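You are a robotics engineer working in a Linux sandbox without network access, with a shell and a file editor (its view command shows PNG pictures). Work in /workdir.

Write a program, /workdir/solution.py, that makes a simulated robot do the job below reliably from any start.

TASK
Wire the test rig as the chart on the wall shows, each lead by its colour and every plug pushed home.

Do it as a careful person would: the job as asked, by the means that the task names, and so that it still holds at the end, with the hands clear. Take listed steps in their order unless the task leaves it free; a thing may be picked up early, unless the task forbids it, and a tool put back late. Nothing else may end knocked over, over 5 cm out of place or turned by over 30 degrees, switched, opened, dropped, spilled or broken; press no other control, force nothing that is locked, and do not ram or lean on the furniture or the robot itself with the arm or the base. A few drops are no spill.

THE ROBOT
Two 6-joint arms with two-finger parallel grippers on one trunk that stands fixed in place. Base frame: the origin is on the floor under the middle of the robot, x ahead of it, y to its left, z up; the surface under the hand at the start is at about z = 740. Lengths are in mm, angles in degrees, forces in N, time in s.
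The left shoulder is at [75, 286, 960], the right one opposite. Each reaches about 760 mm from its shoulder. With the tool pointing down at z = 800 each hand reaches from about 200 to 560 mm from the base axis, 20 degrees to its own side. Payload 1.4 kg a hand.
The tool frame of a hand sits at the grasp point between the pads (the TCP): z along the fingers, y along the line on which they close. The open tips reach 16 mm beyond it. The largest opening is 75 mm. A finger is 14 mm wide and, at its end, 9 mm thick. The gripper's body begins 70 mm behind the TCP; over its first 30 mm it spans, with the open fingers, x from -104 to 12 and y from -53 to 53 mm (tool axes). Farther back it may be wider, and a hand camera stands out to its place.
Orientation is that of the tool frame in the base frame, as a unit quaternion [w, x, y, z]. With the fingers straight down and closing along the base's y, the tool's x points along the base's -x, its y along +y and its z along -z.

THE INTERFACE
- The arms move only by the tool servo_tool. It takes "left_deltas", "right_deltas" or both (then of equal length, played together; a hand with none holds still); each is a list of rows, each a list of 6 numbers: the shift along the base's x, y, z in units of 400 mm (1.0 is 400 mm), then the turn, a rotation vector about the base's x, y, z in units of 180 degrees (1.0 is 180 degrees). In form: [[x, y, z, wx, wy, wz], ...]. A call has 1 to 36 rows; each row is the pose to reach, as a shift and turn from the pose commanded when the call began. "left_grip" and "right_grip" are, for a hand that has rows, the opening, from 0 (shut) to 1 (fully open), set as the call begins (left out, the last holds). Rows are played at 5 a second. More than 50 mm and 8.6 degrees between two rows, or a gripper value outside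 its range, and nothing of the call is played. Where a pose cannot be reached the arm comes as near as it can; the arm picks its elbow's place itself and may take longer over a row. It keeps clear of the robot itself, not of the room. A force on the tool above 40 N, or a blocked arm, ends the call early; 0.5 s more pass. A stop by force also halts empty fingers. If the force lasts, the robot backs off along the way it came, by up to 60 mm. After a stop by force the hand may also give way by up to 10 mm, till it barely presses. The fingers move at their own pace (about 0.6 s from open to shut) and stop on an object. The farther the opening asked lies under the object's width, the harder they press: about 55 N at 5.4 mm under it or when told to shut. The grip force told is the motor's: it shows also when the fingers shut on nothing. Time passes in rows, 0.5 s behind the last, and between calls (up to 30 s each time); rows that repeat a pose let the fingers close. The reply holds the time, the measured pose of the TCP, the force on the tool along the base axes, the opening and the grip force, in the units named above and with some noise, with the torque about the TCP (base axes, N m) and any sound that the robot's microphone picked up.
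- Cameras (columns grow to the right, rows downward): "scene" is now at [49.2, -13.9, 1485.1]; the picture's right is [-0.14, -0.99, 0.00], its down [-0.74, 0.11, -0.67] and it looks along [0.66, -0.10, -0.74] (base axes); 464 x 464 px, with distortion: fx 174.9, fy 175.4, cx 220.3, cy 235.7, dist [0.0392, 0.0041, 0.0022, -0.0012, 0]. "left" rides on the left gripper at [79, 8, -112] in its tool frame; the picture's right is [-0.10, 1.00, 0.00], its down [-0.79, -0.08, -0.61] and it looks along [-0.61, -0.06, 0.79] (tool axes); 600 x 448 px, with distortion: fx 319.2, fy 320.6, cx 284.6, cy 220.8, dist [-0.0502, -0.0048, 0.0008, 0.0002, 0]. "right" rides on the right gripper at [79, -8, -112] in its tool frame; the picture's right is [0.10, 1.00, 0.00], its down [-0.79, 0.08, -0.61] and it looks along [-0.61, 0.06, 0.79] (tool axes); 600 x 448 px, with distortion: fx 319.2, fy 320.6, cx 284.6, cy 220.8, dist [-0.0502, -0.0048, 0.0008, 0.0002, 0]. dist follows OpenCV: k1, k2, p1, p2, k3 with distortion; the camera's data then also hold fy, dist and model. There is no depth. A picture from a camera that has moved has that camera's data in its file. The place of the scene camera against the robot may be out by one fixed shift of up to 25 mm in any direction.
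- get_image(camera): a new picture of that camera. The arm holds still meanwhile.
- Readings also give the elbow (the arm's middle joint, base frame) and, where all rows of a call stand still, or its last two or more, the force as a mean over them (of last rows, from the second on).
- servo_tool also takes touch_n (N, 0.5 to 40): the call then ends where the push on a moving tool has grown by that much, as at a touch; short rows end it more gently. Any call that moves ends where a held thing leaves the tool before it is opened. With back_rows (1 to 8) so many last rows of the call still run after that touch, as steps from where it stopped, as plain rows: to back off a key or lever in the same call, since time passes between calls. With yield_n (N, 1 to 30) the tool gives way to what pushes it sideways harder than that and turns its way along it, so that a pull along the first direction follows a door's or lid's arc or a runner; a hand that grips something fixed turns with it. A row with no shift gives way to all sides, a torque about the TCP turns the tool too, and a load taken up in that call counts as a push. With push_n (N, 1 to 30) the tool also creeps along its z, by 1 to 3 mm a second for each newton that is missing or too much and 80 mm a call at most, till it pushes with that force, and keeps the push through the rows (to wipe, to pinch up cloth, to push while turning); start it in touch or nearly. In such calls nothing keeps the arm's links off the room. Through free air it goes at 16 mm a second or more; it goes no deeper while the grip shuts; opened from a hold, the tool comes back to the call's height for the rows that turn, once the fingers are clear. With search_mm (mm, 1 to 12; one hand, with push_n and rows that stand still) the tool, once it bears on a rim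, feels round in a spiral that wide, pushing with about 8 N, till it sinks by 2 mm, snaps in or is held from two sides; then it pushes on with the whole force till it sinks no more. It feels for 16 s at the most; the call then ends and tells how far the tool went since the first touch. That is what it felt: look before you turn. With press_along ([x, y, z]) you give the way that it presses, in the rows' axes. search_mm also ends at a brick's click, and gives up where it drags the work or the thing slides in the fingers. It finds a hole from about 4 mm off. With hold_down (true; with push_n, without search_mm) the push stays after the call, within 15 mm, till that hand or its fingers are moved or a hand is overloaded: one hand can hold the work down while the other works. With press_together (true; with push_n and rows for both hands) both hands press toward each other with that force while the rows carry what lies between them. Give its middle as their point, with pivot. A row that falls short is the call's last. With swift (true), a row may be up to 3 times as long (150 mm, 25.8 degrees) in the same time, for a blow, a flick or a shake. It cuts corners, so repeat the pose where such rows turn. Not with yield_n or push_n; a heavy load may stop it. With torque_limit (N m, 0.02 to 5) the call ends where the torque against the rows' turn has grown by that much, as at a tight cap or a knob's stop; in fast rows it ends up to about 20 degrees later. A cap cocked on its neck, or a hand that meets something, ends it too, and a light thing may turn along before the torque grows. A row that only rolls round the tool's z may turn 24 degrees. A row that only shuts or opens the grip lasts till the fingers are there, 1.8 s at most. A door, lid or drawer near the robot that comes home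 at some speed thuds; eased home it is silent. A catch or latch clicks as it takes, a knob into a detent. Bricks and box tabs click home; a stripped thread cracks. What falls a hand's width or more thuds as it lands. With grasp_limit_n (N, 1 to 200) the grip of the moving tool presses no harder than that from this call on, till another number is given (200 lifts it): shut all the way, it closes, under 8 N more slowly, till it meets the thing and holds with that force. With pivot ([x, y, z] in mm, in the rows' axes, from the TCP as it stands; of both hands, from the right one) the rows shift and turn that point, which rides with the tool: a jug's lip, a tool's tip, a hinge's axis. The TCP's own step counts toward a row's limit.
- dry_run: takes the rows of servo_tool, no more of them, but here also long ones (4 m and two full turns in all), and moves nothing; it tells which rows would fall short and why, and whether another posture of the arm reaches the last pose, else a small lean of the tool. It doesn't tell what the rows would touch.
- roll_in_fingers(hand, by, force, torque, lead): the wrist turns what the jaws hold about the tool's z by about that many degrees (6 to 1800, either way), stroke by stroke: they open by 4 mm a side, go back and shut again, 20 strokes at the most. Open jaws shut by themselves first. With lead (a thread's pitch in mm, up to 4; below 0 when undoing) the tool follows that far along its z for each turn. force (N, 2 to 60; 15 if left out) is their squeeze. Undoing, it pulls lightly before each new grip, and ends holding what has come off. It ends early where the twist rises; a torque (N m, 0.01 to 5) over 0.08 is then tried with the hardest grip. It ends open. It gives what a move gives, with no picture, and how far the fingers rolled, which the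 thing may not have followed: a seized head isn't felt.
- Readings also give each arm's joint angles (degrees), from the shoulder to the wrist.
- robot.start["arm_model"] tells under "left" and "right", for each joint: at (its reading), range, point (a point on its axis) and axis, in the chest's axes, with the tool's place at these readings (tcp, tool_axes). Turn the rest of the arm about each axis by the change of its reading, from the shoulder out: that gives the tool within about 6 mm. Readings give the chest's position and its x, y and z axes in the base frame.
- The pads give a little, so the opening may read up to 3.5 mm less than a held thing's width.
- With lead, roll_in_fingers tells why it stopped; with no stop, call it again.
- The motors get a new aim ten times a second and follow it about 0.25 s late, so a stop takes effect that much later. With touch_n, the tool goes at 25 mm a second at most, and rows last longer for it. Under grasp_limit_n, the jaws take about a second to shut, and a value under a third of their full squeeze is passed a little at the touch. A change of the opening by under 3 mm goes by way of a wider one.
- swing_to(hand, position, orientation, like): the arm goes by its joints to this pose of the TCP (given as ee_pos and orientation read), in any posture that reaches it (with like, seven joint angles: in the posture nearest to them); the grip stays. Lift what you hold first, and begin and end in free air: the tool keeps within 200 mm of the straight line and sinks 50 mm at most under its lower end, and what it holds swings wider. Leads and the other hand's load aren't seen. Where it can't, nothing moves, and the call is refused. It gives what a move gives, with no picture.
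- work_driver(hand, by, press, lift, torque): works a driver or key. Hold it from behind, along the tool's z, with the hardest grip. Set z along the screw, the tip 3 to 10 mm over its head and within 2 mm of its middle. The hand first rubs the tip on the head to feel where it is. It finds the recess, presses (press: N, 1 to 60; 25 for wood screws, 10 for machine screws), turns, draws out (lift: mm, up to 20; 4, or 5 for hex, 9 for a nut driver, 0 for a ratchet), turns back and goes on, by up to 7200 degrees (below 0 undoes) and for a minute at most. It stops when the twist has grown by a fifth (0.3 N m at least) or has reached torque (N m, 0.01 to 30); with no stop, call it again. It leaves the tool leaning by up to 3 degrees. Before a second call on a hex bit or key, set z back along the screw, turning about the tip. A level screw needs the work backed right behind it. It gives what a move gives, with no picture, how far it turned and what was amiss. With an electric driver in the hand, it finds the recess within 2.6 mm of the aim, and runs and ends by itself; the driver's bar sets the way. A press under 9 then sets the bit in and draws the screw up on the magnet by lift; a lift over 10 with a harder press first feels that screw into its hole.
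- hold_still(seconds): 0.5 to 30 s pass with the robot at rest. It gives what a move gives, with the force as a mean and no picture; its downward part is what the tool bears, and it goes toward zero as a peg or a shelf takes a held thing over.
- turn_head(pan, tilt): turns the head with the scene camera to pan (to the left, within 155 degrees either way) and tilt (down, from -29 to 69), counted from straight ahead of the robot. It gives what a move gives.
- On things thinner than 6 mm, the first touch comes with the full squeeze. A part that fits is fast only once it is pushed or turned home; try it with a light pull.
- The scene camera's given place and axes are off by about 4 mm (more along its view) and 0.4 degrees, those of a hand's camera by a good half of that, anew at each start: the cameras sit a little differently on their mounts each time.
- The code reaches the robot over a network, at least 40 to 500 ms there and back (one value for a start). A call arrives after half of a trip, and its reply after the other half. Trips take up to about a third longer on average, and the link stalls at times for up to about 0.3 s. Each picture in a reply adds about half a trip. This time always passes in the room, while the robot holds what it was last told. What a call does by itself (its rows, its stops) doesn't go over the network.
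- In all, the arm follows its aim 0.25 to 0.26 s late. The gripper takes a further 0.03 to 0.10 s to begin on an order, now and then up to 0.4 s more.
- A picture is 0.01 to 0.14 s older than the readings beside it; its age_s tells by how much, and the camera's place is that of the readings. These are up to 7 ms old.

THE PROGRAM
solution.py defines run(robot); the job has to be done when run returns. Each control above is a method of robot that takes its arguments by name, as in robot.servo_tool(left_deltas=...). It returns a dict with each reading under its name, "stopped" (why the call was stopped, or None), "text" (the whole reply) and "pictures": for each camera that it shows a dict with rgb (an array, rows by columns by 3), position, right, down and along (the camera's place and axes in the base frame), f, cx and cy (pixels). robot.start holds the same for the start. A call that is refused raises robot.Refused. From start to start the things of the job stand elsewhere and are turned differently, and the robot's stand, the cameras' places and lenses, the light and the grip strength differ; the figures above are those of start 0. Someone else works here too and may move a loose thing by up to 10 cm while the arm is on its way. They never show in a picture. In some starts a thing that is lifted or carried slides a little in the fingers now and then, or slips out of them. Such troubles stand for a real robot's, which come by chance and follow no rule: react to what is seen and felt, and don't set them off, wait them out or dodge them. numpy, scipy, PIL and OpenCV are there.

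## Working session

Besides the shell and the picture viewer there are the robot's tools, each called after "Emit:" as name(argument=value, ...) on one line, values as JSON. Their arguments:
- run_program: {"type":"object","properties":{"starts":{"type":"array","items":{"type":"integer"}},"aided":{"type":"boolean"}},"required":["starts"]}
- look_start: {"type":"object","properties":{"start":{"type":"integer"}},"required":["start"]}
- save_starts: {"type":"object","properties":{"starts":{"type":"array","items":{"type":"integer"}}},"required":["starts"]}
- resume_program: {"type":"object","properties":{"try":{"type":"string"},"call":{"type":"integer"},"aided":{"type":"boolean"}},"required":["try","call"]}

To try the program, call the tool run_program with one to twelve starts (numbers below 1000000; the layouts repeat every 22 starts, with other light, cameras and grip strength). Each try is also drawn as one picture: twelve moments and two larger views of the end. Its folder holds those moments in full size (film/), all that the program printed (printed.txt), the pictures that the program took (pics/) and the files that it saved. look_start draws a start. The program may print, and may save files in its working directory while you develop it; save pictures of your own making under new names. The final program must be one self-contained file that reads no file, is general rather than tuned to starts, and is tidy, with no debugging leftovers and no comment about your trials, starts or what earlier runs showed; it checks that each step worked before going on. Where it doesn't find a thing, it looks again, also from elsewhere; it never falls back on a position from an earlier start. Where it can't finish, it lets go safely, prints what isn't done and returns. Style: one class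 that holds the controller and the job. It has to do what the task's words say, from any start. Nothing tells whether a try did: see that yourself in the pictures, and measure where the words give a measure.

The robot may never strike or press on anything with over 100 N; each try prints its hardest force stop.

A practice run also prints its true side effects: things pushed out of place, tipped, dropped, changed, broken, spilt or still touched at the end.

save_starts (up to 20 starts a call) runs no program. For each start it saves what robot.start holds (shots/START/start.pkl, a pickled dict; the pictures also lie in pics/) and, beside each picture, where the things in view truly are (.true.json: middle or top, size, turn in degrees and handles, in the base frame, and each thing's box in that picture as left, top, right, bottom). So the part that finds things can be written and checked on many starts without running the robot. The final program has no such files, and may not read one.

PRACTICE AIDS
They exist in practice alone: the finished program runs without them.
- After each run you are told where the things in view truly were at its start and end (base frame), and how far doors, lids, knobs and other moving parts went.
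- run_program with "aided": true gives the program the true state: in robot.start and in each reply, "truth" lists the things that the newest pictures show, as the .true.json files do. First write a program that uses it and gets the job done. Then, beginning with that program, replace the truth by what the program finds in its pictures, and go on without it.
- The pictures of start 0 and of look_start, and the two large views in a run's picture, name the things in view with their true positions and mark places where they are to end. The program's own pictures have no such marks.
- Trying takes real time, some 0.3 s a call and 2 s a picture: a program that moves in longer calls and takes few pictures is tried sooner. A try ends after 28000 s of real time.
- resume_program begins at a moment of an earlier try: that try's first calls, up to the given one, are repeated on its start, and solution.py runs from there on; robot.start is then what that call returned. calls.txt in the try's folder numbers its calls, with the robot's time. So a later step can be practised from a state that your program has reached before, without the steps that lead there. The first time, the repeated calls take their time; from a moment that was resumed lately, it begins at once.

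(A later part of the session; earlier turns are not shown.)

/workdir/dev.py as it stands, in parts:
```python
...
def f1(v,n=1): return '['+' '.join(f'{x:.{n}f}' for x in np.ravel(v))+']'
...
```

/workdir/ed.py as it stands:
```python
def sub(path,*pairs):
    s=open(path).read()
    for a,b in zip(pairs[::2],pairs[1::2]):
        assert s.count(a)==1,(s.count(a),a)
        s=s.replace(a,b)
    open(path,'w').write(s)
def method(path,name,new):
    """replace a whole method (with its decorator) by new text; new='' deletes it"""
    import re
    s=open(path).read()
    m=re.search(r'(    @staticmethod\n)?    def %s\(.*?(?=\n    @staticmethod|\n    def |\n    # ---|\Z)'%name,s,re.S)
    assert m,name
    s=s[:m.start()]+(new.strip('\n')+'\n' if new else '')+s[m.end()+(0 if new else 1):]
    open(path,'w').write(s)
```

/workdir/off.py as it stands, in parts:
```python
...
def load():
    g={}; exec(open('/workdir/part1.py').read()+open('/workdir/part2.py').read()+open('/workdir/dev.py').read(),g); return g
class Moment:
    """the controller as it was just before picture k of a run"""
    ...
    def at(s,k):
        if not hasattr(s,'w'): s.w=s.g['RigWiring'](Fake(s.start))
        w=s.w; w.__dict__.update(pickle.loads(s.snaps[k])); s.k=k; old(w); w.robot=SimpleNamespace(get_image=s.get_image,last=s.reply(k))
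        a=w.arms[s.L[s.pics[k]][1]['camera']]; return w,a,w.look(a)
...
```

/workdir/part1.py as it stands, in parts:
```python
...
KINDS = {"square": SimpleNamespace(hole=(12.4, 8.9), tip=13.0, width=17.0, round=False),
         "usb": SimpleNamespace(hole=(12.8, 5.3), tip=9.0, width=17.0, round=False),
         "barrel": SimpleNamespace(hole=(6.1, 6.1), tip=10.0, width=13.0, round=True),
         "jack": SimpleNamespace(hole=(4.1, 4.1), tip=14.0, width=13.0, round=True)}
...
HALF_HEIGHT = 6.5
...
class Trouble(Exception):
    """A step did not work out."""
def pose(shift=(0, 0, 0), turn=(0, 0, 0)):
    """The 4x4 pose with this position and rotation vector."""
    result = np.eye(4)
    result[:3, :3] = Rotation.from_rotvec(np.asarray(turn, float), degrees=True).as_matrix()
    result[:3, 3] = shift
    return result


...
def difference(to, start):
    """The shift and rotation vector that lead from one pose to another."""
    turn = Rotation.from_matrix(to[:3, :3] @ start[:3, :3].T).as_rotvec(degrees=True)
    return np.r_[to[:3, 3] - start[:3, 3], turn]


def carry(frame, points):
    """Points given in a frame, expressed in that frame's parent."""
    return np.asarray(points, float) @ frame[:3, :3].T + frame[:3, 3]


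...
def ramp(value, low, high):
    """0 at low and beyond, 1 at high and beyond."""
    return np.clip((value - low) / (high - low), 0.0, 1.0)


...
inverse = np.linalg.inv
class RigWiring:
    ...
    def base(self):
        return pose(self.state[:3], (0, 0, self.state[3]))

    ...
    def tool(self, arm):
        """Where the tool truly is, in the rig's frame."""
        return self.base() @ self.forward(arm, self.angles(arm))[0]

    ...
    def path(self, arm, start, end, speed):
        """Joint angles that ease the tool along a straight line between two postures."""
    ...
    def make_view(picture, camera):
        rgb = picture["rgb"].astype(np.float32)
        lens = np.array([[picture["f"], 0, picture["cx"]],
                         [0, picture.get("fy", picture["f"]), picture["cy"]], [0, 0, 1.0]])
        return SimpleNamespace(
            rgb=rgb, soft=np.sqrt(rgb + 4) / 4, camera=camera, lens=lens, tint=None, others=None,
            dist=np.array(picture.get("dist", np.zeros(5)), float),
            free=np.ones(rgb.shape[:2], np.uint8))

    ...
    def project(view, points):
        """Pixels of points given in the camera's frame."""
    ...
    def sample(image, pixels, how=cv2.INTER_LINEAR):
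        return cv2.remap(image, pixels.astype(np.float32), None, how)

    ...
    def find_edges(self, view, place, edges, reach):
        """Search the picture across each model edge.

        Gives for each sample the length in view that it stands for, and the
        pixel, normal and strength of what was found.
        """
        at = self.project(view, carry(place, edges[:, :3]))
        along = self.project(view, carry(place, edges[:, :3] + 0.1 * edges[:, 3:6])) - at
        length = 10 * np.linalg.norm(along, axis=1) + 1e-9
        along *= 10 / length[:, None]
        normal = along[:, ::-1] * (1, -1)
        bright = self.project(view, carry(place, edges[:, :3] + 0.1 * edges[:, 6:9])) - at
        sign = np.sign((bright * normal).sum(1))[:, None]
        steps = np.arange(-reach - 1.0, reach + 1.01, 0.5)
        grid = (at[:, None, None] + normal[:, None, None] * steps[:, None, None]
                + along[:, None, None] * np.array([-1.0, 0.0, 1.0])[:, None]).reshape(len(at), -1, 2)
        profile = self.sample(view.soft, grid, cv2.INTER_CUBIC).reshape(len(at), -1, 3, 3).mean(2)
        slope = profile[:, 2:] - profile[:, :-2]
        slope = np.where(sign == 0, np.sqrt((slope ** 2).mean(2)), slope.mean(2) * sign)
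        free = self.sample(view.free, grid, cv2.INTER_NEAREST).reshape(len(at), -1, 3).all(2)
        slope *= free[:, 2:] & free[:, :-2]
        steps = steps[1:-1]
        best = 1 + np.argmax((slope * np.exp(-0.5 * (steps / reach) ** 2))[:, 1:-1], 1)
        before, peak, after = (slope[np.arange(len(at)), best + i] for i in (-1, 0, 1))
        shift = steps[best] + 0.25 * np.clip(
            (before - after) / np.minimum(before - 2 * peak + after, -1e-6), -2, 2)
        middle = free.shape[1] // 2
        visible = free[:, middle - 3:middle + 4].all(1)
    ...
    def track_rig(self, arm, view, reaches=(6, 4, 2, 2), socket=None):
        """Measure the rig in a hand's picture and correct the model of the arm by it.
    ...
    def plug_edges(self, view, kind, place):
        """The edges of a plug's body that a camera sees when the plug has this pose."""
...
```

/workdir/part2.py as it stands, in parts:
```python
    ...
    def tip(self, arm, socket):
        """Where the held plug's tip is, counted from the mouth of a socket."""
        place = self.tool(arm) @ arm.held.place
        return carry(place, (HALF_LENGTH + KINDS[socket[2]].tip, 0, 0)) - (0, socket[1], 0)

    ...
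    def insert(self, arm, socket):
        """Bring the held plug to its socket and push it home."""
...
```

```bash
cd /workdir; cat dev.py main_dev.py off.py t23.py t16.py t3.py; ls runs; ls runs/020*
```

```text
# ---- dev harness
import pickle as _pk, time as _time, traceback as _tb
class Rec:
    def __init__(s,robot): s._r=robot; s.start=robot.start; s.Refused=robot.Refused; s.log=[]; s.n=0; s.pics=0; s.last={}; s.keep('start',{},robot.start)
    def keep(s,n,k,r):
        r=dict(r); r['pictures']={c:dict(p,rgb=cv2.imencode('.png',np.ascontiguousarray(p['rgb']))[1].tobytes()) for c,p in r.get('pictures',{}).items()}
        s.log.append((n,k,r))
    def __getattr__(s,n):
        f=getattr(s._r,n)
        def g(**k):
            r=f(**k); s.n+=1; s.pics+=n=='get_image'; s.keep(n,k,r); s.last=r
            if n=='servo_tool' and ('short' in r['text'] or 'sound' in r['text']): print('   !!',[l for l in r['text'].split('\n') if 'short' in l or 'sound' in l])
            return r
        return g
    def save(s): _pk.dump(s.log,open('rec.pkl','wb'))
def f1(v,n=1): return '['+' '.join(f'{x:.{n}f}' for x in np.ravel(v))+']'
def _note(self,*a): print(f'{getattr(self.robot,"n",0):4d}/{getattr(self.robot,"pics",0)-1:3d}',*a)
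def _truth(self,colour,socket):
    T=[t for t in getattr(self.robot,'last',{}).get('truth',[]) if t['name']==colour+' plug']
    if not T: return ''
    t=min(T,key=lambda t:np.linalg.norm(carry(self.base(),t['centre'])-(-13,socket[1],0)))
    return 'T'+f1(t['centre'],0)+f" {t['yaw']} {t['tilt']}"
def _snap(self):
    return _pk.dumps({k:v for k,v in self.__dict__.items() if k not in('robot','reply','rig_edges','hand_points','snaps')})
def _mark(self,colour,socket):
    self.note('=====',colour,socket[0],'clock',self.reply['clock'],'real',round(_time.time()-_T0))
    open(f'state_{self.robot.n}.pkl','wb').write(_snap(self))
_look=RigWiring.look
def _look2(self,arm):
    if hasattr(self.robot,'keep'): self.__dict__.setdefault('snaps',[]).append((self.robot.pics,_snap(self)))
    return _look(self,arm)
RigWiring.note=_note; RigWiring.truth=_truth; RigWiring.mark=_mark; RigWiring.look=_look2
_T0=_time.time()
def run(robot):
    rec=Rec(robot); w=RigWiring(rec)
    try: w.run()
    except Exception: _tb.print_exc(); print(_tb.format_exc())
    finally: rec.save(); _pk.dump(w.__dict__.get('snaps'),open('snaps.pkl','wb')); print('clock',w.reply['clock'],'calls',rec.n,'pics',rec.pics,'real',round(_time.time()-_T0))
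import pickle, numpy as np, cv2, importlib, sys
np.set_printoptions(precision=2,suppress=True,linewidth=170)
class Fake:
    class Refused(Exception): pass
    def __init__(s,start): s.start=start
def start(n): return pickle.load(open(f'/workdir/shots/{n}/start.pkl','rb'))
def rec(run):
    L=pickle.load(open(f'/workdir/runs/{run}/rec.pkl','rb'))
    for n,k,r in L:
        for p in r.get('pictures',{}).values():
            p['rgb']=cv2.imdecode(np.frombuffer(p['rgb'],np.uint8),1)
    return L
class Replay:
    """answers picture requests from a record, in order"""
    class Refused(Exception): pass
    def __init__(s,run):
        s.L=rec(run); s.start=s.L[0][2]; s.i=0
        s.pics=[i for i,(n,k,r) in enumerate(s.L) if n=='get_image']; s.k=0
    def turn_head(s,**k): pass
    def get_image(s,camera):
        i=s.pics[s.k]; s.k+=1; s.i=i
        assert s.L[i][1]['camera']==camera,(s.L[i][1],camera)
        return s.L[i][2]
    def sync(s,w,k=None):
        if k is not None: s.k=k
        i=s.pics[s.k]; c=s.L[i][1]['camera']
        for j in range(i,-1,-1):
            if 'left_ee_pos' in s.L[j][2]: w.reply=s.L[j][2]; break
        for a in w.arms.values(): w.take_reply(a,w.reply)
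        return w.arms.get(c)
def bgr(view,g=0.7): return np.ascontiguousarray((255*(view.rgb/255)**g).astype(np.uint8)[:,:,::-1])
def draw(w,view,pts=None,scale=2,flip=True,col=(0,255,255),im=None):
    if im is None: im=cv2.resize(bgr(view),None,fx=scale,fy=scale,interpolation=cv2.INTER_CUBIC)
    if pts is None: pts=w.rig_edges[:,:3]
    for u,v in w.pixels(view,pts):
        if abs(u)<2000 and abs(v)<2000: cv2.circle(im,(int((u+.5)*scale*8),int((v+.5)*scale*8)),6,col,-1,cv2.LINE_AA,3)
    return np.ascontiguousarray(im[::-1,::-1]) if flip else im
def load():
    g={}; exec(open('/workdir/part1.py').read()+open('/workdir/part2.py').read()+open('/workdir/dev.py').read(),g); return g
class Moment:
    """the controller as it was just before picture k of a run"""
    def __init__(s,run,g):
        s.L=pickle.load(open(f'/workdir/runs/{run}/rec.pkl','rb')); s.snaps=dict(pickle.load(open(f'/workdir/runs/{run}/snaps.pkl','rb'))); s.g=g
        s.pics=[i for i,(n,k,r) in enumerate(s.L) if n=='get_image']; s.start=s.L[0][2]
    def reply(s,k):
        r=dict(s.L[s.pics[k]][2]); r['pictures']={c:dict(p,rgb=cv2.imdecode(np.frombuffer(p['rgb'],np.uint8),1)) for c,p in r['pictures'].items()}; return r
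    def get_image(s,camera): s.last=s.reply(s.k); return s.last
    def at(s,k):
        if not hasattr(s,'w'): s.w=s.g['RigWiring'](Fake(s.start))
        w=s.w; w.__dict__.update(pickle.loads(s.snaps[k])); s.k=k; old(w); w.robot=SimpleNamespace(get_image=s.get_image,last=s.reply(k))
        a=w.arms[s.L[s.pics[k]][1]['camera']]; return w,a,w.look(a)
from types import SimpleNamespace

def old(w):
    for a in w.arms.values():
        if not hasattr(a,'link'):
            a.link=a.q; st=w.state.copy(); w.state[a.lasting]-=w.offset(a,a.q)-st[a.lasting]-st[a.passing]
# held-plug measurement from the pose at the grasp, also with made-up slides
from off import *
import time
g=load(); globals().update(g); rng=np.random.default_rng(0)
for run in sys.argv[1:]:
    M=Moment(run,g); first=None; out=[]
    for k in sorted(M.snaps):
        d=pickle.loads(M.snaps[k]); h=d['arms'][M.L[M.pics[k]][1]['camera']].held
        if not h: first=None; n=0; continue
        if first is None: first=h.place
        n+=1
        if n>2: continue
        w,a,v=M.at(k); w.note=lambda *x:None; w.track_rig(a,v)
        T=[t for t in M.L[M.pics[k]-1][2]['truth'] if t['name']==h.colour+' plug']
        P=w.tool(a)@first; res=[]
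        t=min(T,key=lambda t:np.linalg.norm(carry(w.base(),t['centre'])-P[:3,3])) if T else None
        for j in range(3):
            a.held.place=first@(pose((rng.uniform(-5,5),0,rng.uniform(-3,3)),(0,rng.uniform(-14,14),0)) if j else np.eye(4)); t0=time.time()
            w.measure_held(a,v); P=w.tool(a)@a.held.place; tip=carry(P,(13+KINDS[h.kind].tip,0,0))
            res.append((np.degrees(np.arcsin(-P[2,0])),tip[0],tip[2]))
        res=np.array(res); out.append(f"{k}{h.colour[0]} {res[0,0]-(90-t['tilt'] if t else np.nan):.0f}|"+' '.join(f'{r[0]:.0f},{r[2]:.0f}' for r in res[1:]-res[0]))
    print(run,round(time.time()-t0,1),'  '.join(out))
# zoom on the held plug in some pictures, with the model's edges
from off import *
from tools import mont
g=load(); globals().update(g); M=Moment(sys.argv[1],g); ims=[]
for k in eval(sys.argv[2]):
    w,a,v=M.at(k); w.note=lambda *a:None
    if a.held: w.track_rig(a,v)
    s=4; im=cv2.resize(bgr(v),None,fx=s,fy=s,interpolation=cv2.INTER_CUBIC)
    if a.held and len(sys.argv)<4:
        P=w.tool(a)@a.held.place
        e=w.plug_edges(v,a.held.kind,inverse(v.camera)@P)
        draw(w,v,carry(P,e[:,:3]),s,False,(255,0,255),im); draw(w,v,None,s,False,(0,255,255),im)
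    c=w.project(v,carry(inverse(a.mount),(0,0,10)))*s
    x,y=int(c[0]),int(c[1]); im=np.ascontiguousarray(im[y-200:y+200,x-210:x+210][::-1,::-1]); cv2.putText(im,str(k),(5,20),0,.7,(0,255,255),2); ims.append(im)
cv2.imwrite('tmp/a.png',mont(ims,3))
from off import *
from tools import mont
L=pickle.load(open(f'/workdir/runs/{sys.argv[1]}/rec.pkl','rb')); P=[(k['camera'],r) for n,k,r in L if n=='get_image']; ims=[]
for j in eval(sys.argv[2]):
    c,r=P[j]; i=cv2.imdecode(np.frombuffer(r['pictures'][c]['rgb'],np.uint8),1)[:,:,::-1]
    i=np.ascontiguousarray((255*((i if c=='scene' else i[::-1,::-1])[:448]/255)**.7).astype(np.uint8)); cv2.putText(i,str(j),(5,30),0,1,(0,255,255),2); ims.append(i)
cv2.imwrite('tmp/a.png',mont(ims,3 if len(ims)>4 else 2,0.7 if len(ims)>4 else 1))
002_start1
004_start0
005_start0
006_start0
007_start0
008_start0
008_start1
009_start0
010_start0
011_start0
012_start0
013_start0
014_start0
015_start0
016_start0
017_start0
018_start0
019_start0
020_start0
020_start1
020_start4
021_start0
runs/020_start0:
calls.txt
film
film.png
pics
printed.txt
rec.pkl
snaps.pkl
solution.py
state_1023.pkl
state_1041.pkl
state_1060.pkl
state_1078.pkl
state_1086.pkl
state_1109.pkl
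state_177.pkl
state_256.pkl
state_274.pkl
state_299.pkl
state_30.pkl
state_317.pkl
state_335.pkl
state_353.pkl
state_371.pkl
state_401.pkl
state_462.pkl
state_480.pkl
state_498.pkl
state_51.pkl
state_512.pkl
state_522.pkl
state_552.pkl
state_570.pkl
state_588.pkl
state_607.pkl
state_654.pkl
state_672.pkl
state_690.pkl
state_708.pkl
state_729.pkl
state_748.pkl
state_76.pkl
state_766.pkl
state_776.pkl
state_794.pkl
state_812.pkl
state_830.pkl
state_851.pkl
state_870.pkl
state_889.pkl
state_907.pkl
state_917.pkl
state_927.pkl
state_945.pkl
state_995.pkl

runs/020_start1:
calls.txt
film
film.png
pics
printed.txt
rec.pkl
snaps.pkl
solution.py
state_116.pkl
state_137.pkl
state_172.pkl
state_190.pkl
state_213.pkl
state_235.pkl
state_256.pkl
state_31.pkl
state_339.pkl
state_370.pkl
state_380.pkl
state_390.pkl
state_415.pkl
state_444.pkl
state_52.pkl
state_533.pkl
state_559.pkl
state_569.pkl
state_579.pkl
state_605.pkl
state_686.pkl
state_696.pkl
state_706.pkl
state_73.pkl
state_759.pkl
state_806.pkl
state_816.pkl
state_886.pkl
state_898.pkl
state_901.pkl

runs/020_start4:
calls.txt
film
film.png
pics
printed.txt
rec.pkl
snaps.pkl
solution.py
state_127.pkl
state_149.pkl
state_168.pkl
state_199.pkl
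state_205.pkl
state_233.pkl
state_263.pkl
state_31.pkl
state_341.pkl
state_359.pkl
state_463.pkl
state_473.pkl
state_483.pkl
state_501.pkl
state_52.pkl
state_533.pkl
state_551.pkl
state_569.pkl
state_605.pkl
state_623.pkl
state_641.pkl
state_660.pkl
state_678.pkl
state_688.pkl
state_698.pkl
state_716.pkl
state_734.pkl
state_758.pkl
state_77.pkl
state_777.pkl
state_810.pkl
state_820.pkl
state_830.pkl
state_848.pkl
state_866.pkl
state_930.pkl
state_948.pkl
state_98.pkl
```

```bash
cd /workdir; grep -E "held|before|=====" runs/020_start1/printed.txt | head -40; python t16.py 020_start1 "[15,16,22,23,29,30,49,50,51]" x
```

```text
  31/ 13 ===== blue SONAR clock 66.8 real 89
  42/ 18   held 0.91 [0.1 0.0 0.3 -0.0 0.3 0.0]
  44/ 19   held 0.91 [0.1 0.0 -0.0 -0.0 0.2 0.0]
  44/ 19   before [-5.5 -2.2 -0.6]
  52/ 20 ===== blue A clock 110.6 real 149
  63/ 25   held 1.0 [0.3 0.0 1.5 0.0 -0.7 0.0]
  65/ 26   held 0.91 [0.2 0.0 -0.1 -0.0 0.4 0.0]
  65/ 26   before [-4.0 -2.5 0.4]
  73/ 27 ===== yellow JOYSTICK clock 150.6 real 208
  84/ 32   held 0.73 [0.1 0.0 0.8 -0.0 -0.1 0.0]
  86/ 33   held 0.73 [-0.1 -0.0 -0.0 0.0 0.5 -0.0]
  86/ 33   before [-4.1 0.4 0.2]
  93/ 34   held 0.73 [-0.3 -0.0 0.1 0.0 -0.6 -0.0]
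  93/ 34   before [-4.8 -0.4 2.5]
 101/ 35   held 0.71 [-0.2 -0.0 0.2 0.0 -0.6 -0.0]
 101/ 35   before [-4.2 0.9 2.2]
 108/ 36   held 0.73 [-0.3 -0.0 -0.5 -0.0 -2.3 0.0]
 108/ 36   before [-4.3 2.1 2.9]
 116/ 37 ===== yellow B clock 231.6 real 330
 127/ 42   held 0.95 [-0.1 -0.0 0.8 0.0 -1.6 -0.0]
 129/ 43   held 0.95 [0.2 0.0 -0.0 -0.0 0.1 0.0]
 129/ 43   before [-5.9 -2.2 1.0]
 137/ 44 ===== red BATTERY clock 273.1 real 383
 148/ 49   held 0.88 [-0.1 -0.0 0.5 -0.0 -3.4 0.0]
 150/ 50   held 0.72 [-0.3 0.0 2.2 0.0 9.8 0.0]
 150/ 50   before [-6.7 1.5 -2.7]
 172/ 53 ===== red POWER clock 348.2 real 501
 190/ 61 ===== red POWER clock 381.6 real 544
 202/ 66   held 0.89 [-0.4 -0.0 0.6 -0.0 -0.6 0.0]
 204/ 67   held 0.88 [-0.3 -0.0 0.4 -0.0 -1.2 0.0]
 204/ 67   before [-2.6 -2.4 6.9]
 213/ 68 ===== purple SPEAKER clock 434.8 real 626
 225/ 73   held 0.81 [0.3 -0.0 -0.3 -0.0 0.9 -0.0]
 227/ 74   held 0.82 [0.2 0.0 0.0 0.0 -0.4 -0.0]
 227/ 74   before [-4.8 -1.7 0.0]
 235/ 75 ===== purple SOUND clock 481.9 real 683
 246/ 80   held 0.82 [0.2 0.0 -0.5 -0.0 0.6 -0.0]
 248/ 81   held 1.0 [0.2 0.0 0.1 0.0 -0.8 -0.0]
 248/ 81   before [-6.3 1.5 2.1]
 256/ 82 ===== white CAMERA clock 524.8 real 733
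```

View /workdir/start0/pics/000_scene.png

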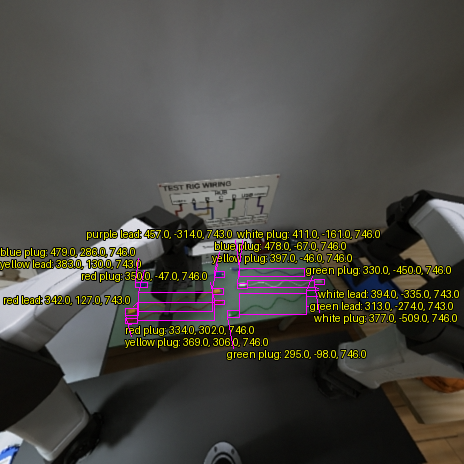

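```bash
cd /workdir; python t16.py 020_start1 "[18,19,25,26,32,33,49,50,73]" x; python t23.py 020_start1 020_start4 020_start0
```

```text
020_start1 0.9 18b 1|-0,-0 -0,0  19b 1|-0,-0 -0,0  25b 7|-7,5 -7,5  26b 1|0,0 -0,-0  32y -0|0,1 -0,0  33y 2|-1,-2 -5,2  42y 1|7,-5 0,0  43y 1|-0,-0 7,-6  49r 1|10,-4 1,1  50r -0|11,-6 -6,1  66r 1|-0,-0 -1,-0  67r -1|-0,1 3,-1  73p nan|1,0 0,0  74p nan|0,0 0,1  80p nan|-0,-1 -0,-1  81p nan|-0,-1 -0,-0  87w 6|6,-4 -6,2  88w 10|-9,10 -1,-1  100w -1|1,1 1,1  101w 13|-1,0 -20,8  119g -0|0,0 -0,-0  120g 1|-1,-1 0,0  128g 10|-10,7 -10,7  129g 1|-0,0 -0,-0  135w 2|-1,-0 -0,-0  136w 0|1,1 -0,-0  148w 2|17,-11 -0,0  149w 1|0,0 1,1  162w 1|7,-5 7,-5  163w 1|0,0 0,0  168w 2|-1,-1 -0,-0  169w 1|0,0 14,-10  187w 2|-0,-0 -0,-0  188w 1|-0,0 0,1  196w 1|8,-5 6,-3  197w 2|0,1 8,-5  209w 0|27,-15 1,-2  210w 1|22,-10 -1,0
020_start4 1.0 18b 8|4,-5 3,-4  19b -0|-5,5 -2,-2  25b 0|0,1 -0,0  26b 1|-0,-0 -0,-0  32y 1|-1,-2 0,0  33y 16|-9,10 -5,1  41y 1|-0,0 0,1  42y 2|-1,-0 -0,-0  56r -0|-0,-1 -6,-0  57r -0|-0,0 -1,1  62r 11|-1,1 -3,3  63r 3|-1,0 -0,0  75p nan|-1,-0 -1,-1  76p nan|0,1 1,1  82p nan|-1,-0 0,-0  83p nan|-12,9 -0,0  93p nan|0,-0 0,-0  94p nan|0,0 26,-17  115w 0|-0,-0 0,-0  116w 0|-0,-0 -0,-0  144g -0|0,0 0,0  145g 0|9,-6 -0,-0  169r 0|11,-7 -22,1  170r 1|7,-4 0,-0  234r 2|0,-0 0,-0  235r 1|0,-0 -0,-0  249w 16|-16,9 -11,6  250w 0|-0,0 0,0  286w 11|-11,7 -11,7  287w 1|-0,-0 -0,-1
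020_start0 0.8 18b 1|-0,-0 -0,-0  19b 1|-0,-1 -0,-1  25b 1|-0,-0 0,0  26b 1|0,0 0,0  32y 1|-0,-0 0,1  33y 2|-0,-0 1,0  45y 1|-0,-0 0,0  46y 0|-0,0 0,-0  66y 1|0,-0 0,0  67y 7|-7,5 -7,5  107p nan|0,-0 1,1  108p nan|0,1 -0,0  114p nan|0,-1 -0,-1  115p nan|0,-0 -1,-1  156g 1|0,-0 0,0  157g 1|-0,0 -0,-1  191y 1|-0,-0 -1,-1  192y 1|-0,-0 -0,-0  224r 0|0,-0 0,0  225r 2|-1,0 -1,0  329g 1|0,0 -0,-0  330g 11|-11,9 -11,8
```

View /workdir/tmp/a.png

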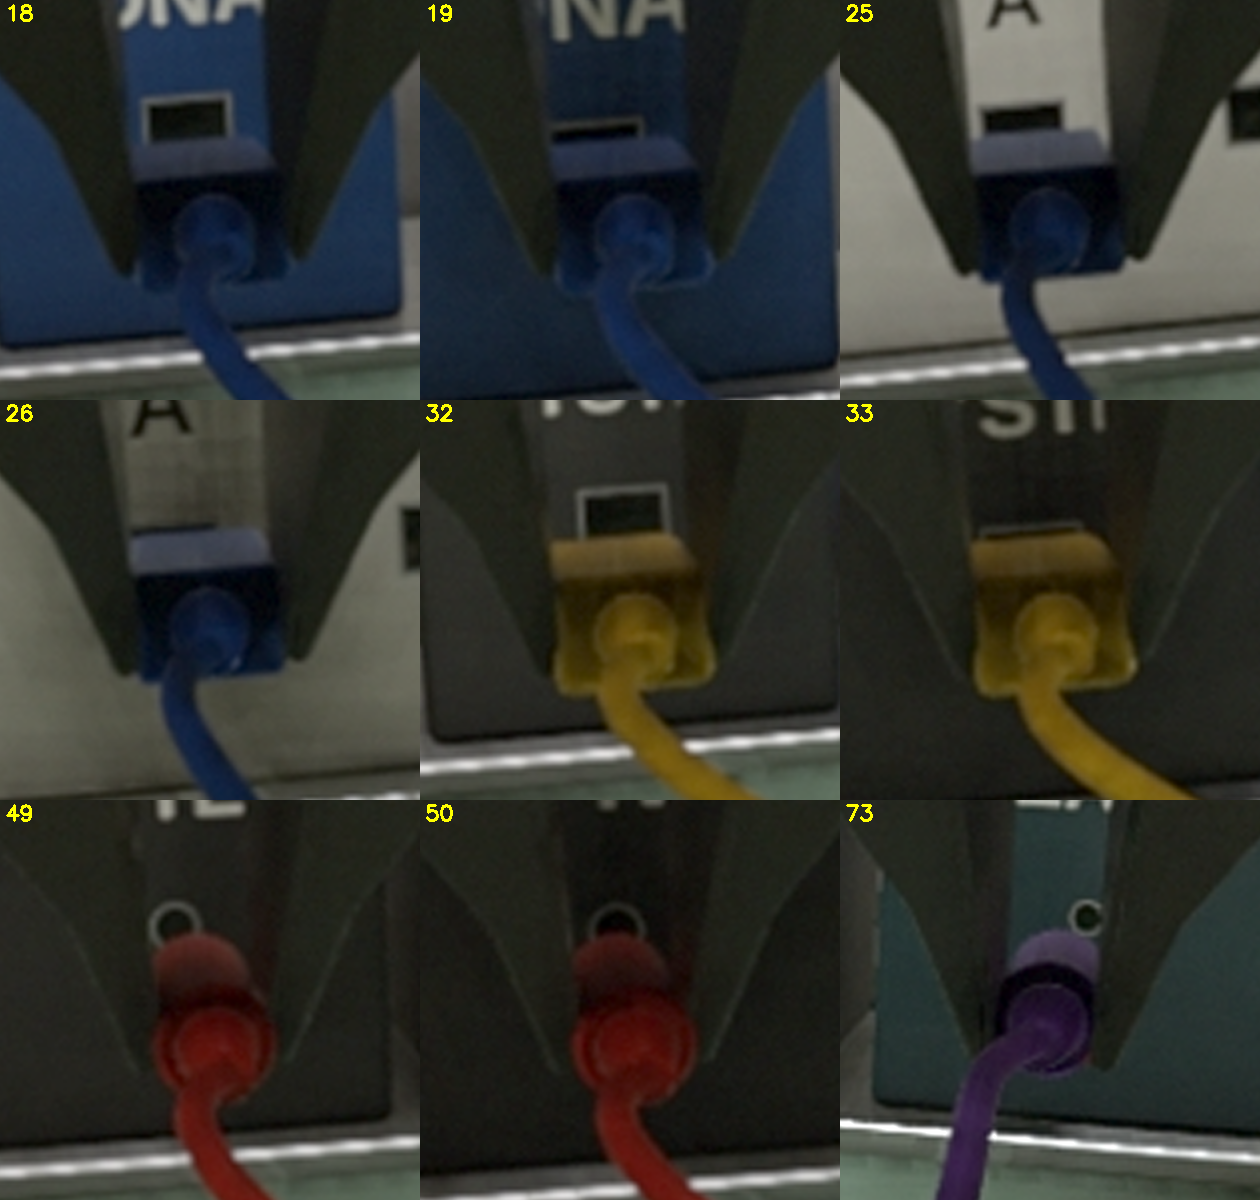

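```bash
cd /workdir; nproc; cat t13.py; cat > /tmp/e1.py <<'EOF'
import sys; sys.path.insert(0,'/workdir')
from ed import *
method('part2.py','measure_held','''
    def trace_held(self, arm, view, slide):
        """Fit the held plug's edges, starting from its known pose slid by (x, z, pitch)."""
        held = arm.held
        place = inverse(arm.mount) @ held.place @ pose((slide[0], 0, slide[1]), (0, slide[2], 0))
        fit = self.fit(view, place, lambda p: self.plug_edges(view, held.kind, p), place,
                       np.diag(np.array([1.0, 0.02, 1.5, 0.02, 2.0, 0.02]) ** 2), (3, 2, 2), 0.7)
        fit.slide = difference(inverse(held.place) @ arm.mount @ fit.place, np.eye(4))
        top = np.dstack(np.meshgrid(np.linspace(-8, 8, 12), (-1.5, 0, 1.5), HALF_HEIGHT)).reshape(3, 12, 3)
        shades = self.sample(view.soft, self.project(view, carry(fit.place, top))).mean(0)
        fit.blotch = np.abs(shades - shades[:4].mean(0)).mean(1).max()
        fit.score = (fit.share - 0.6 * ramp(fit.blotch, 0.1, 0.5)
                     - 0.02 * np.linalg.norm(fit.slide / np.repeat([1, 3], 3)))
        return fit

    def measure_held(self, arm, view):
        """Find how the plug sits between the fingers; it may have slid."""
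        if arm.opening < KINDS[arm.held.kind].width - 6:
            raise Trouble("the %s plug slipped out" % arm.held.colour)
        best = self.trace_held(arm, view, (0, 0, 0))
        if best.score < 0.65:
            best.score += 0.08
            slides = itertools.product((0, -5, 5), (0, -2.5, 2.5), (0, -6, 6, -12, 12, -18, 18))
            best = max([best] + [self.trace_held(arm, view, slide) for slide in slides],
                       key=lambda fit: fit.score)
        self.note("  held", round(best.share, 2), round(best.blotch, 2), f1(best.slide[[0, 2, 4]]))  # dev
        self.last_held = best  # dev
        if best.share > 0.45:
            arm.held.place = arm.mount @ best.place
        return best.share > 0.45
''')
EOF
python /tmp/e1.py; cat > t24.py <<'EOF'
# held-plug fit from the pose at the grasp: share, blotch, pitch error
from off import *
g=load(); globals().update(g)
for run in sys.argv[1:]:
    M=Moment(run,g); first=None; out=[]
    for k in sorted(M.snaps):
        d=pickle.loads(M.snaps[k]); h=d['arms'][M.L[M.pics[k]][1]['camera']].held
        if not h: first=None; n=0; continue
        if first is None: first=h.place
        n+=1
        if n>2: continue
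        w,a,v=M.at(k); a.held.place=first; f=w.trace_held(a,v,(0,0,0))
        out.append(f"{k}{h.colour[0]} {f.share:.2f} {f.blotch:.2f} {f.slide[2]:.0f},{f.slide[4]:.0f}")
    print(run,' | '.join(out))
EOF
python t24.py 020_start1 020_start4 020_start0
```

```text
2
from off import *
globals().update(load())
import json,glob,time
R=Replay('009_start0'); w=RigWiring(R); w.state[:4]=(-530,80,-778,0)
w.find_rig_from_head()
class X: pass
def look(k=None):
    a=R.sync(w,k); a.aim=a.q; return a,_look(w,a)
w.note=lambda *a:print(*a)
a,v=look(); w.calibrate_mount(a,v)
a,v=look(); print(w.find_rig_from_hand(a,v))
a,v=look(); leads=w.read_chart(v); print(leads)
rigs={0:(557,-100,1),3:(511,-165,2),5:(498,-168,-3),6:(479,-155,0),9:(560,-56,0),10:(457,-30,-6),13:(453,-98,-5),14:(455,-47,0),16:(466,-87,-8),18:(504,-129,2),20:(447,-58,-5),21:(578,-56,0),8:(521,-179,0)}
for n,(x,y,yaw) in rigs.items():
    w=RigWiring(Fake(start(n))); w.leads=leads; w.state[:4]=difference(inverse(pose((x,y,782.5),(0,0,yaw))),np.eye(4))[[0,1,2,5]]
    for a in w.arms.values(): a.ready=True
    T=json.load(open(glob.glob(f'shots/{n}/pics/*scene*.true.json')[0]))['things']
    print('layout',n)
    for c,(dev,port) in leads.items():
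        P=[w.base()@pose(t['centre'],(0,0,t['yaw']+90)) for t in T if t['name']==c+' plug']
        if len(P)<2: continue
        P=max(P,key=lambda p:p[1,3]*dev[1]); P[2,3]=REST_Z; t=time.time()
        plan=w.plan_insertion(P,dev)
        if plan: s=f'direct {plan[0].hand} {f1(difference(plan[1],tool_pose((0,0,0)))[3:],0)}'
        else:
            try:
                arm,hold,place=w.choose_turn(P,w.resting_places(c,dev),c,dev); s=f'turn {arm.hand} {f1(difference(hold,tool_pose((0,0,0)))[3:],0)} -> {f1(place[:2,3],0)} {heading(place):.0f}'
            except Trouble as e: s=str(e)
        print('  ',c,f1((inverse(w.base())@P)[:2,3],0),round(heading(P)),s,round(time.time()-t,1),'| port ok',[bool(w.plan_insertion(pose((-110,port[1],REST_Z),(0,0,-40*np.sign(port[1]))),port))])
020_start1 18b 0.90 0.13 0,0 | 19b 0.90 0.12 0,0 | 25b 0.96 0.12 1,-1 | 26b 0.90 0.13 1,-0 | 32y 0.59 0.21 1,-0 | 33y 0.71 0.15 1,0 | 42y 0.95 0.21 1,-2 | 43y 0.95 0.20 1,-1 | 49r 0.87 0.32 1,-3 | 50r 0.67 0.20 0,-4 | 66r 0.78 0.21 1,-0 | 67r 0.89 0.16 0,1 | 73p 0.75 0.18 -0,1 | 74p 0.80 0.16 -0,1 | 80p 0.83 0.17 -0,1 | 81p 1.00 0.12 -0,-0 | 87w 0.85 0.17 -0,-1 | 88w 0.75 0.06 -0,-0 | 100w 0.52 0.11 -0,1 | 101w 0.59 0.15 -1,2 | 119g 0.89 0.15 -0,-1 | 120g 0.79 0.06 -0,0 | 128g 0.72 1.31 1,1 | 129g 0.81 0.10 -1,1 | 135w 0.87 0.27 -0,1 | 136w 0.96 0.16 -0,1 | 148w 0.85 0.25 -0,-1 | 149w 0.90 0.13 -0,-1 | 162w 0.86 0.25 -0,-1 | 163w 1.00 0.10 -0,-1 | 168w 0.90 0.31 -1,-2 | 169w 0.95 0.10 -1,-2 | 187w 0.86 0.36 0,-4 | 188w 0.95 0.10 0,-5 | 196w 0.91 0.26 -0,-2 | 197w 0.86 0.11 -0,-2 | 209w 0.68 0.08 1,0 | 210w 0.73 0.28 1,0
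020_start4 18b 0.79 0.48 1,-3 | 19b 0.90 0.17 1,-2 | 25b 0.82 0.12 0,-0 | 26b 0.96 0.08 0,-0 | 32y 0.79 0.28 0,-0 | 33y 0.74 0.15 0,0 | 41y 0.95 0.13 0,-0 | 42y 0.95 0.06 0,0 | 56r 0.58 0.15 0,-0 | 57r 0.68 0.15 0,0 | 62r 0.28 0.15 0,2 | 63r 0.36 0.40 -0,-1 | 75p 0.65 0.15 0,0 | 76p 0.93 0.12 0,-0 | 82p 0.94 0.23 -1,-3 | 83p 0.94 0.20 -1,-2 | 93p 0.90 0.28 -1,1 | 94p 0.85 0.15 -0,0 | 115w 0.84 0.15 1,-3 | 116w 0.92 0.11 1,-3 | 144g 0.96 0.12 1,-0 | 145g 0.55 0.06 1,-2 | 169r 0.86 0.24 0,-1 | 170r 0.93 0.14 0,-1 | 234r 0.71 0.26 0,1 | 235r 0.89 0.06 0,1 | 249w 0.62 0.12 1,-1 | 250w 0.58 0.11 1,-1 | 286w 0.87 0.14 -1,-1 | 287w 0.83 0.11 -1,0
020_start0 18b 0.87 0.15 -0,0 | 19b 0.78 0.07 -0,0 | 25b 0.95 0.15 0,0 | 26b 0.90 0.09 0,0 | 32y 0.86 0.14 0,1 | 33y 0.64 0.07 0,1 | 45y 0.71 0.20 0,1 | 46y 0.81 0.17 0,1 | 66y 0.81 0.22 0,-0 | 67y 0.77 0.10 0,-0 | 107p 0.75 0.21 0,0 | 108p 0.80 0.20 0,0 | 114p 1.00 0.25 -1,1 | 115p 0.89 0.13 -1,1 | 156g 0.86 0.12 -0,0 | 157g 0.70 0.08 -0,0 | 191y 0.79 0.22 -0,1 | 192y 0.76 0.15 -0,1 | 224r 0.84 0.07 0,-1 | 225r 0.84 0.07 0,0 | 329g 0.96 0.26 -1,0 | 330g 0.81 0.08 -1,-1
```

```bash
cd /workdir; python - <<'EOF'
from ed import *
sub('part2.py','0.6 * ramp(fit.blotch, 0.1, 0.5)','0.5 * ramp(fit.blotch, 0.25, 0.7)','best.score < 0.65','best.score < 0.6')
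EOF
python t23.py 020_start1 020_start4 020_start0; python t16.py 020_start4 "[62,63,56,145,249,18]" x
```

```text
020_start1 1.1 18b 1|-0,-0 0,-0  19b 1|-0,-0 0,0  25b 0|7,-5 0,1  26b 1|-0,-0 0,-0  32y 13|2,-1 -13,8  33y 1|-0,-1 -3,0  42y 1|0,0 0,0  43y 1|-0,-0 6,-5  49r 1|6,-3 -8,6  50r 1|-3,1 2,-2  66r 1|0,0 5,-3  67r 2|-3,2 11,-7  73p nan|-0,-1 -0,-1  74p nan|-0,-1 0,-0  80p nan|0,-1 12,-10  81p nan|-13,8 13,-1  87w 1|1,1 -0,-0  88w 1|-0,-0 13,-4  100w -0|1,1 1,1  101w 13|-1,0 -11,3  119g -0|1,-0 -0,-0  120g 0|0,0 0,0  128g 7|0,0 11,-2  129g 4|-3,1 -11,8  135w 1|0,-0 8,-4  136w 0|0,0 0,-0  148w 1|11,-7 1,0  149w 1|0,0 10,-6  162w 1|7,-5 7,-5  163w 1|0,0 0,0  168w 1|-1,-1 0,1  169w 1|-0,0 -0,-0  187w 2|17,-11 12,-8  188w 1|-1,-1 0,1  196w 2|8,-5 8,-5  197w 2|0,1 -0,-0  209w 2|-1,-0 -0,-0  210w 1|10,-6 9,-5
020_start4 0.0 18b 2|-1,-0 13,-9  19b -0|-6,3 -1,-2  25b 0|0,0 1,-0  26b 0|-0,-0 -1,-0  32y 0|-0,-1 4,-1  33y 0|0,-0 0,-1  41y 1|0,0 0,-0  42y 1|-1,-0 -0,-0  56r 11|2,1 -4,5  57r -1|11,-3 7,-5  62r 2|20,-14 1,-0  63r 4|-1,0 13,-5  75p nan|-1,-1 0,-0  76p nan|0,-0 -0,0  82p nan|-1,0 -1,0  83p nan|5,-0 -11,8  93p nan|0,-0 -1,0  94p nan|1,-2 11,-7  115w 0|-1,-0 -0,-0  116w 0|0,-0 -0,-0  144g -0|0,0 4,-2  145g 0|9,-5 -0,-0  169r 1|8,-2 -0,1  170r 1|14,-9 0,-0  234r 0|1,0 13,-10  235r 1|-1,-0 -11,8  249w -2|2,-1 2,-1  250w 0|0,0 -22,13  286w -1|-1,-0 13,-6  287w 1|-0,-0 10,-3
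020_start0 0.0 18b 0|12,-8 3,1  19b 1|-0,-1 -0,-1  25b 1|0,-0 0,0  26b 1|0,0 0,-0  32y 1|-0,-0 -0,-0  33y 1|1,0 1,0  45y 0|0,1 0,1  46y 0|6,-0 0,-0  66y 1|-1,-0 -1,-0  67y 1|-0,-0 -1,-0  107p nan|-7,5 4,0  108p nan|-0,1 -0,-0  114p nan|0,0 10,-7  115p nan|1,-1 0,-0  156g 1|0,-0 -0,-0  157g 1|0,0 -0,-0  191y 1|0,1 -0,-0  192y 1|0,1 0,0  224r 0|-0,0 -0,-0  225r 1|1,-1 -3,1  329g 1|8,-6 0,0  330g 0|11,-7 8,-5
```

View /workdir/tmp/a.png

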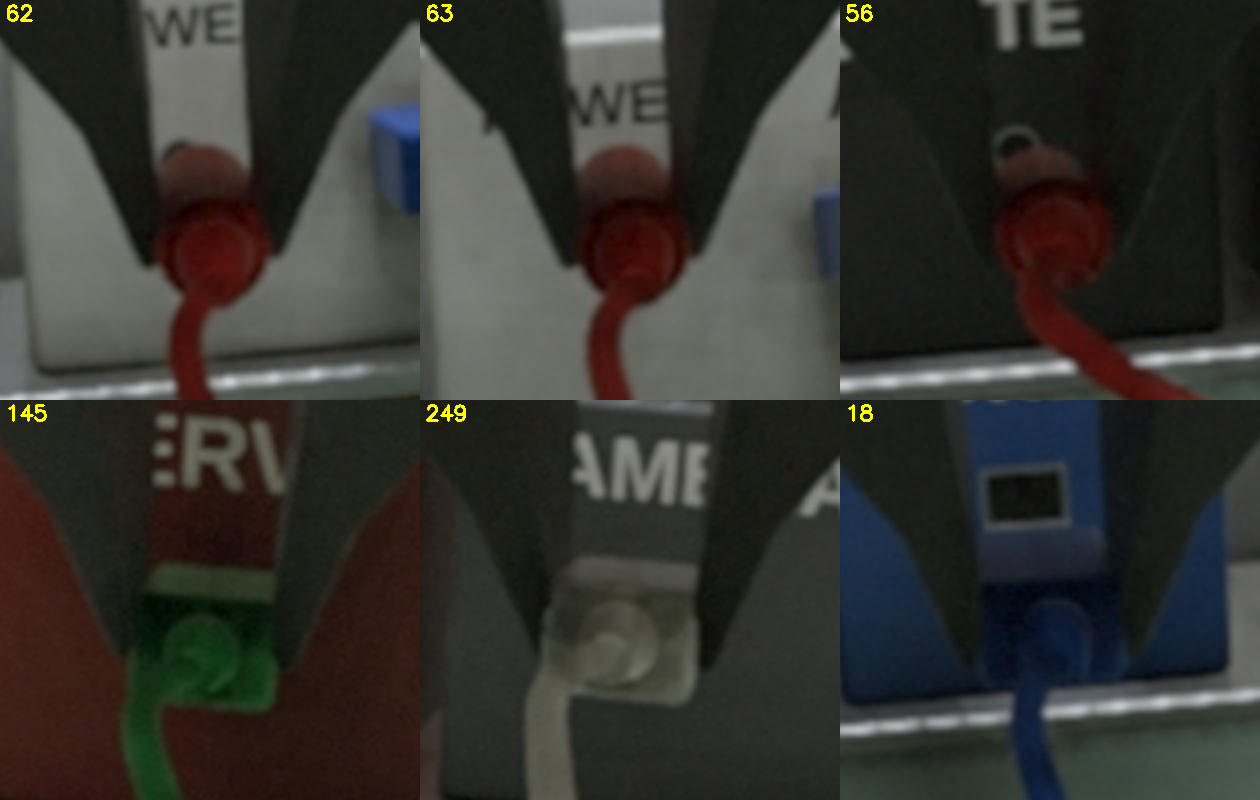

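```bash
cd /workdir; cat > /tmp/e1.py <<'EOF'
import sys; sys.path.insert(0,'/workdir')
from ed import *
sub('part1.py','''        profile = self.sample(view.soft, grid, cv2.INTER_CUBIC).reshape(len(at), -1, 3, 3).mean(2)
        slope = profile[:, 2:] - profile[:, :-2]
        slope = np.where(sign == 0, np.sqrt((slope ** 2).mean(2)), slope.mean(2) * sign)
''','''        profile = np.array([self.sample(soft, grid, cv2.INTER_CUBIC).reshape(len(at), -1, 3, 3).mean(2)
                            for soft in [view.soft] + view.twins])
        slope = profile[:, :, 2:] - profile[:, :, :-2]
        slope = np.where(sign == 0, np.sqrt((slope ** 2).mean(3)), slope.mean(3) * sign).min(0)
''','''rgb=rgb, soft=np.sqrt(rgb + 4) / 4, camera''','''rgb=rgb, soft=np.sqrt(rgb + 4) / 4, twins=[], camera''',
'''        pixel, normal and strength of what was found.
''','''        pixel, normal and strength of what was found. If the view has twins, only
        edges count that are at the same pixels in all of them.
''')
method('part2.py','trace_held','')
method('part2.py','measure_held','''
    def measure_held(self, arm, view, other):
        """Find how the plug sits between the fingers; it may have slid.

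        Its edges are those that stay put in two views with different backgrounds.
        """
        held, view.twins, fits = arm.held, [other.soft], []
        doubt = np.diag(np.array([1.0, 0.02, 1.5, 0.02, 3.0, 0.02]) ** 2)
        for x, z, pitch in itertools.product((0, -5, 5), (0, -3, 3), (0, -7, 7, -14, 14)):
            place = inverse(arm.mount) @ held.place @ pose((x, 0, z), (0, pitch, 0))
            fit = self.fit(view, place, lambda p: self.plug_edges(view, held.kind, p), place,
                           doubt, (4, 3, 2), 0.7)
            fit.slide = difference(inverse(held.place) @ arm.mount @ fit.place, np.eye(4))
            fits.append(fit)
        best = max(fits, key=lambda fit: fit.matched * (1 + fit.share)
                   * (1 - 0.025 * np.linalg.norm(fit.slide / np.repeat([1, 3], 3))))
        self.note("  held", round(best.share, 2), round(best.matched), f1(best.slide[[0, 2, 4]]))  # dev
        self.fits = fits  # dev
        if best.share > 0.4:
            held.place = arm.mount @ best.place
        return best.share > 0.4
''')
EOF
python /tmp/e1.py; cat > t23.py <<'EOF'
# held-plug measurement on pairs from the pose at the grasp, also with made-up slides
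from off import *
import time
g=load(); globals().update(g); rng=np.random.default_rng(0); bad=[0,0]; N=0
for run in sys.argv[1:]:
    M=Moment(run,g); first=None; out=[]
    for k in sorted(M.snaps):
        d=pickle.loads(M.snaps[k]); h=d['arms'][M.L[M.pics[k]][1]['camera']].held
        if not h: first=None; n=0; continue
        if first is None: first=h.place
        n+=1
        if n!=2: continue
        v0=M.at(k-1)[2]
        w,a,v=M.at(k); w.note=lambda *x:None; w.track_rig(a,v)
        T=[t for t in M.L[M.pics[k]-1][2]['truth'] if t['name']==h.colour+' plug']
        P=w.tool(a)@first; res=[]
        t=min(T,key=lambda t:np.linalg.norm(carry(w.base(),t['centre'])-P[:3,3])) if T else None
        for j in range(4):
            a.held.place=first@(pose((rng.uniform(-5,5),0,rng.uniform(-3,3)),(0,rng.uniform(-14,14),0)) if j else np.eye(4)); t0=time.time()
            w.measure_held(a,v,v0); P=w.tool(a)@a.held.place; tip=carry(P,(13+KINDS[h.kind].tip,0,0))
            res.append((np.degrees(np.arcsin(-P[2,0])),tip[0],tip[2]))
        P=w.tool(a)@first; tip=carry(P,(13+KINDS[h.kind].tip,0,0)); res=np.array(res)-(np.degrees(np.arcsin(-P[2,0])),tip[0],tip[2])
        bad[0]+=abs(res[0,2])>3; bad[1]+=(abs(res[1:,2])>3).sum(); N+=1
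        out.append(f"{k}{h.colour[0]} "+' '.join(f'{r[0]:.0f},{r[2]:.0f}' for r in res))
    print(run,round(time.time()-t0,1),' | '.join(out))
print(bad,N)
EOF
python t23.py 020_start1 020_start4 020_start0
```

```text
020_start1 1.1 19b 1,0 0,0 1,0 0,0 | 26b -0,2 -1,1 -1,1 -0,1 | 33y 0,1 1,2 1,2 -0,-0 | 43y -1,1 6,-4 -2,1 -2,1 | 50r 3,-1 3,-1 2,-0 3,-1 | 67r -1,2 5,-3 -1,2 -2,2 | 74p 0,-1 0,-1 -0,-1 1,-1 | 81p 0,-0 -0,-0 -0,-1 0,-0 | 88w -0,0 -1,1 8,-7 -1,3 | 101w -9,1 -6,0 8,1 21,-9 | 120g -1,-0 -0,-0 -0,-1 1,-0 | 129g -3,-0 -2,-0 -2,-0 -2,-1 | 136w 1,-1 2,-0 2,-0 2,-1 | 149w -1,0 -0,1 0,1 -1,-0 | 163w -1,1 -2,-0 -1,1 -1,1 | 169w -3,0 -2,0 -3,0 -2,1 | 188w -5,2 -5,2 -5,2 -5,2 | 197w -2,1 -2,1 -2,1 -2,1 | 210w 5,-2 6,-2 0,1 1,1
020_start4 1.0 19b -2,1 -3,1 -3,1 -3,1 | 26b 0,0 -0,-0 -0,0 0,0 | 33y 1,1 1,1 15,-10 7,-3 | 42y 0,0 0,0 1,1 0,-0 | 57r 0,-0 1,-0 1,-0 0,-0 | 63r -5,4 4,-1 -5,5 4,-1 | 76p 0,1 -1,-0 -1,-0 0,1 | 83p -3,1 -3,1 -3,0 -3,0 | 94p -1,0 6,-4 1,-0 -1,-0 | 116w 4,-2 -3,1 -3,1 -3,2 | 145g -0,1 -0,1 -0,1 -0,2 | 170r 6,-3 -7,1 6,-4 19,-12 | 235r 1,-0 1,-0 1,0 1,-0 | 250w 1,1 1,1 1,1 1,1 | 287w -0,-1 -1,-1 -1,-1 -0,-1
020_start0 1.0 19b 1,0 1,0 1,-0 0,-1 | 26b 0,0 1,1 1,1 1,1 | 33y 2,0 1,0 1,-0 1,-1 | 46y 1,-0 1,-0 1,0 1,-0 | 67y -0,0 -0,0 -0,0 -0,-0 | 108p 0,-0 1,-0 0,-0 -0,-1 | 115p 1,-1 1,-2 2,-1 1,-2 | 157g 0,-0 1,0 0,-0 0,-1 | 192y 1,-0 1,-0 1,-0 0,-1 | 225r 1,-0 0,0 -1,1 0,0 | 330g -1,-0 -1,-0 -1,-0 11,-8
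[np.int64(2), np.int64(9)] 45
```

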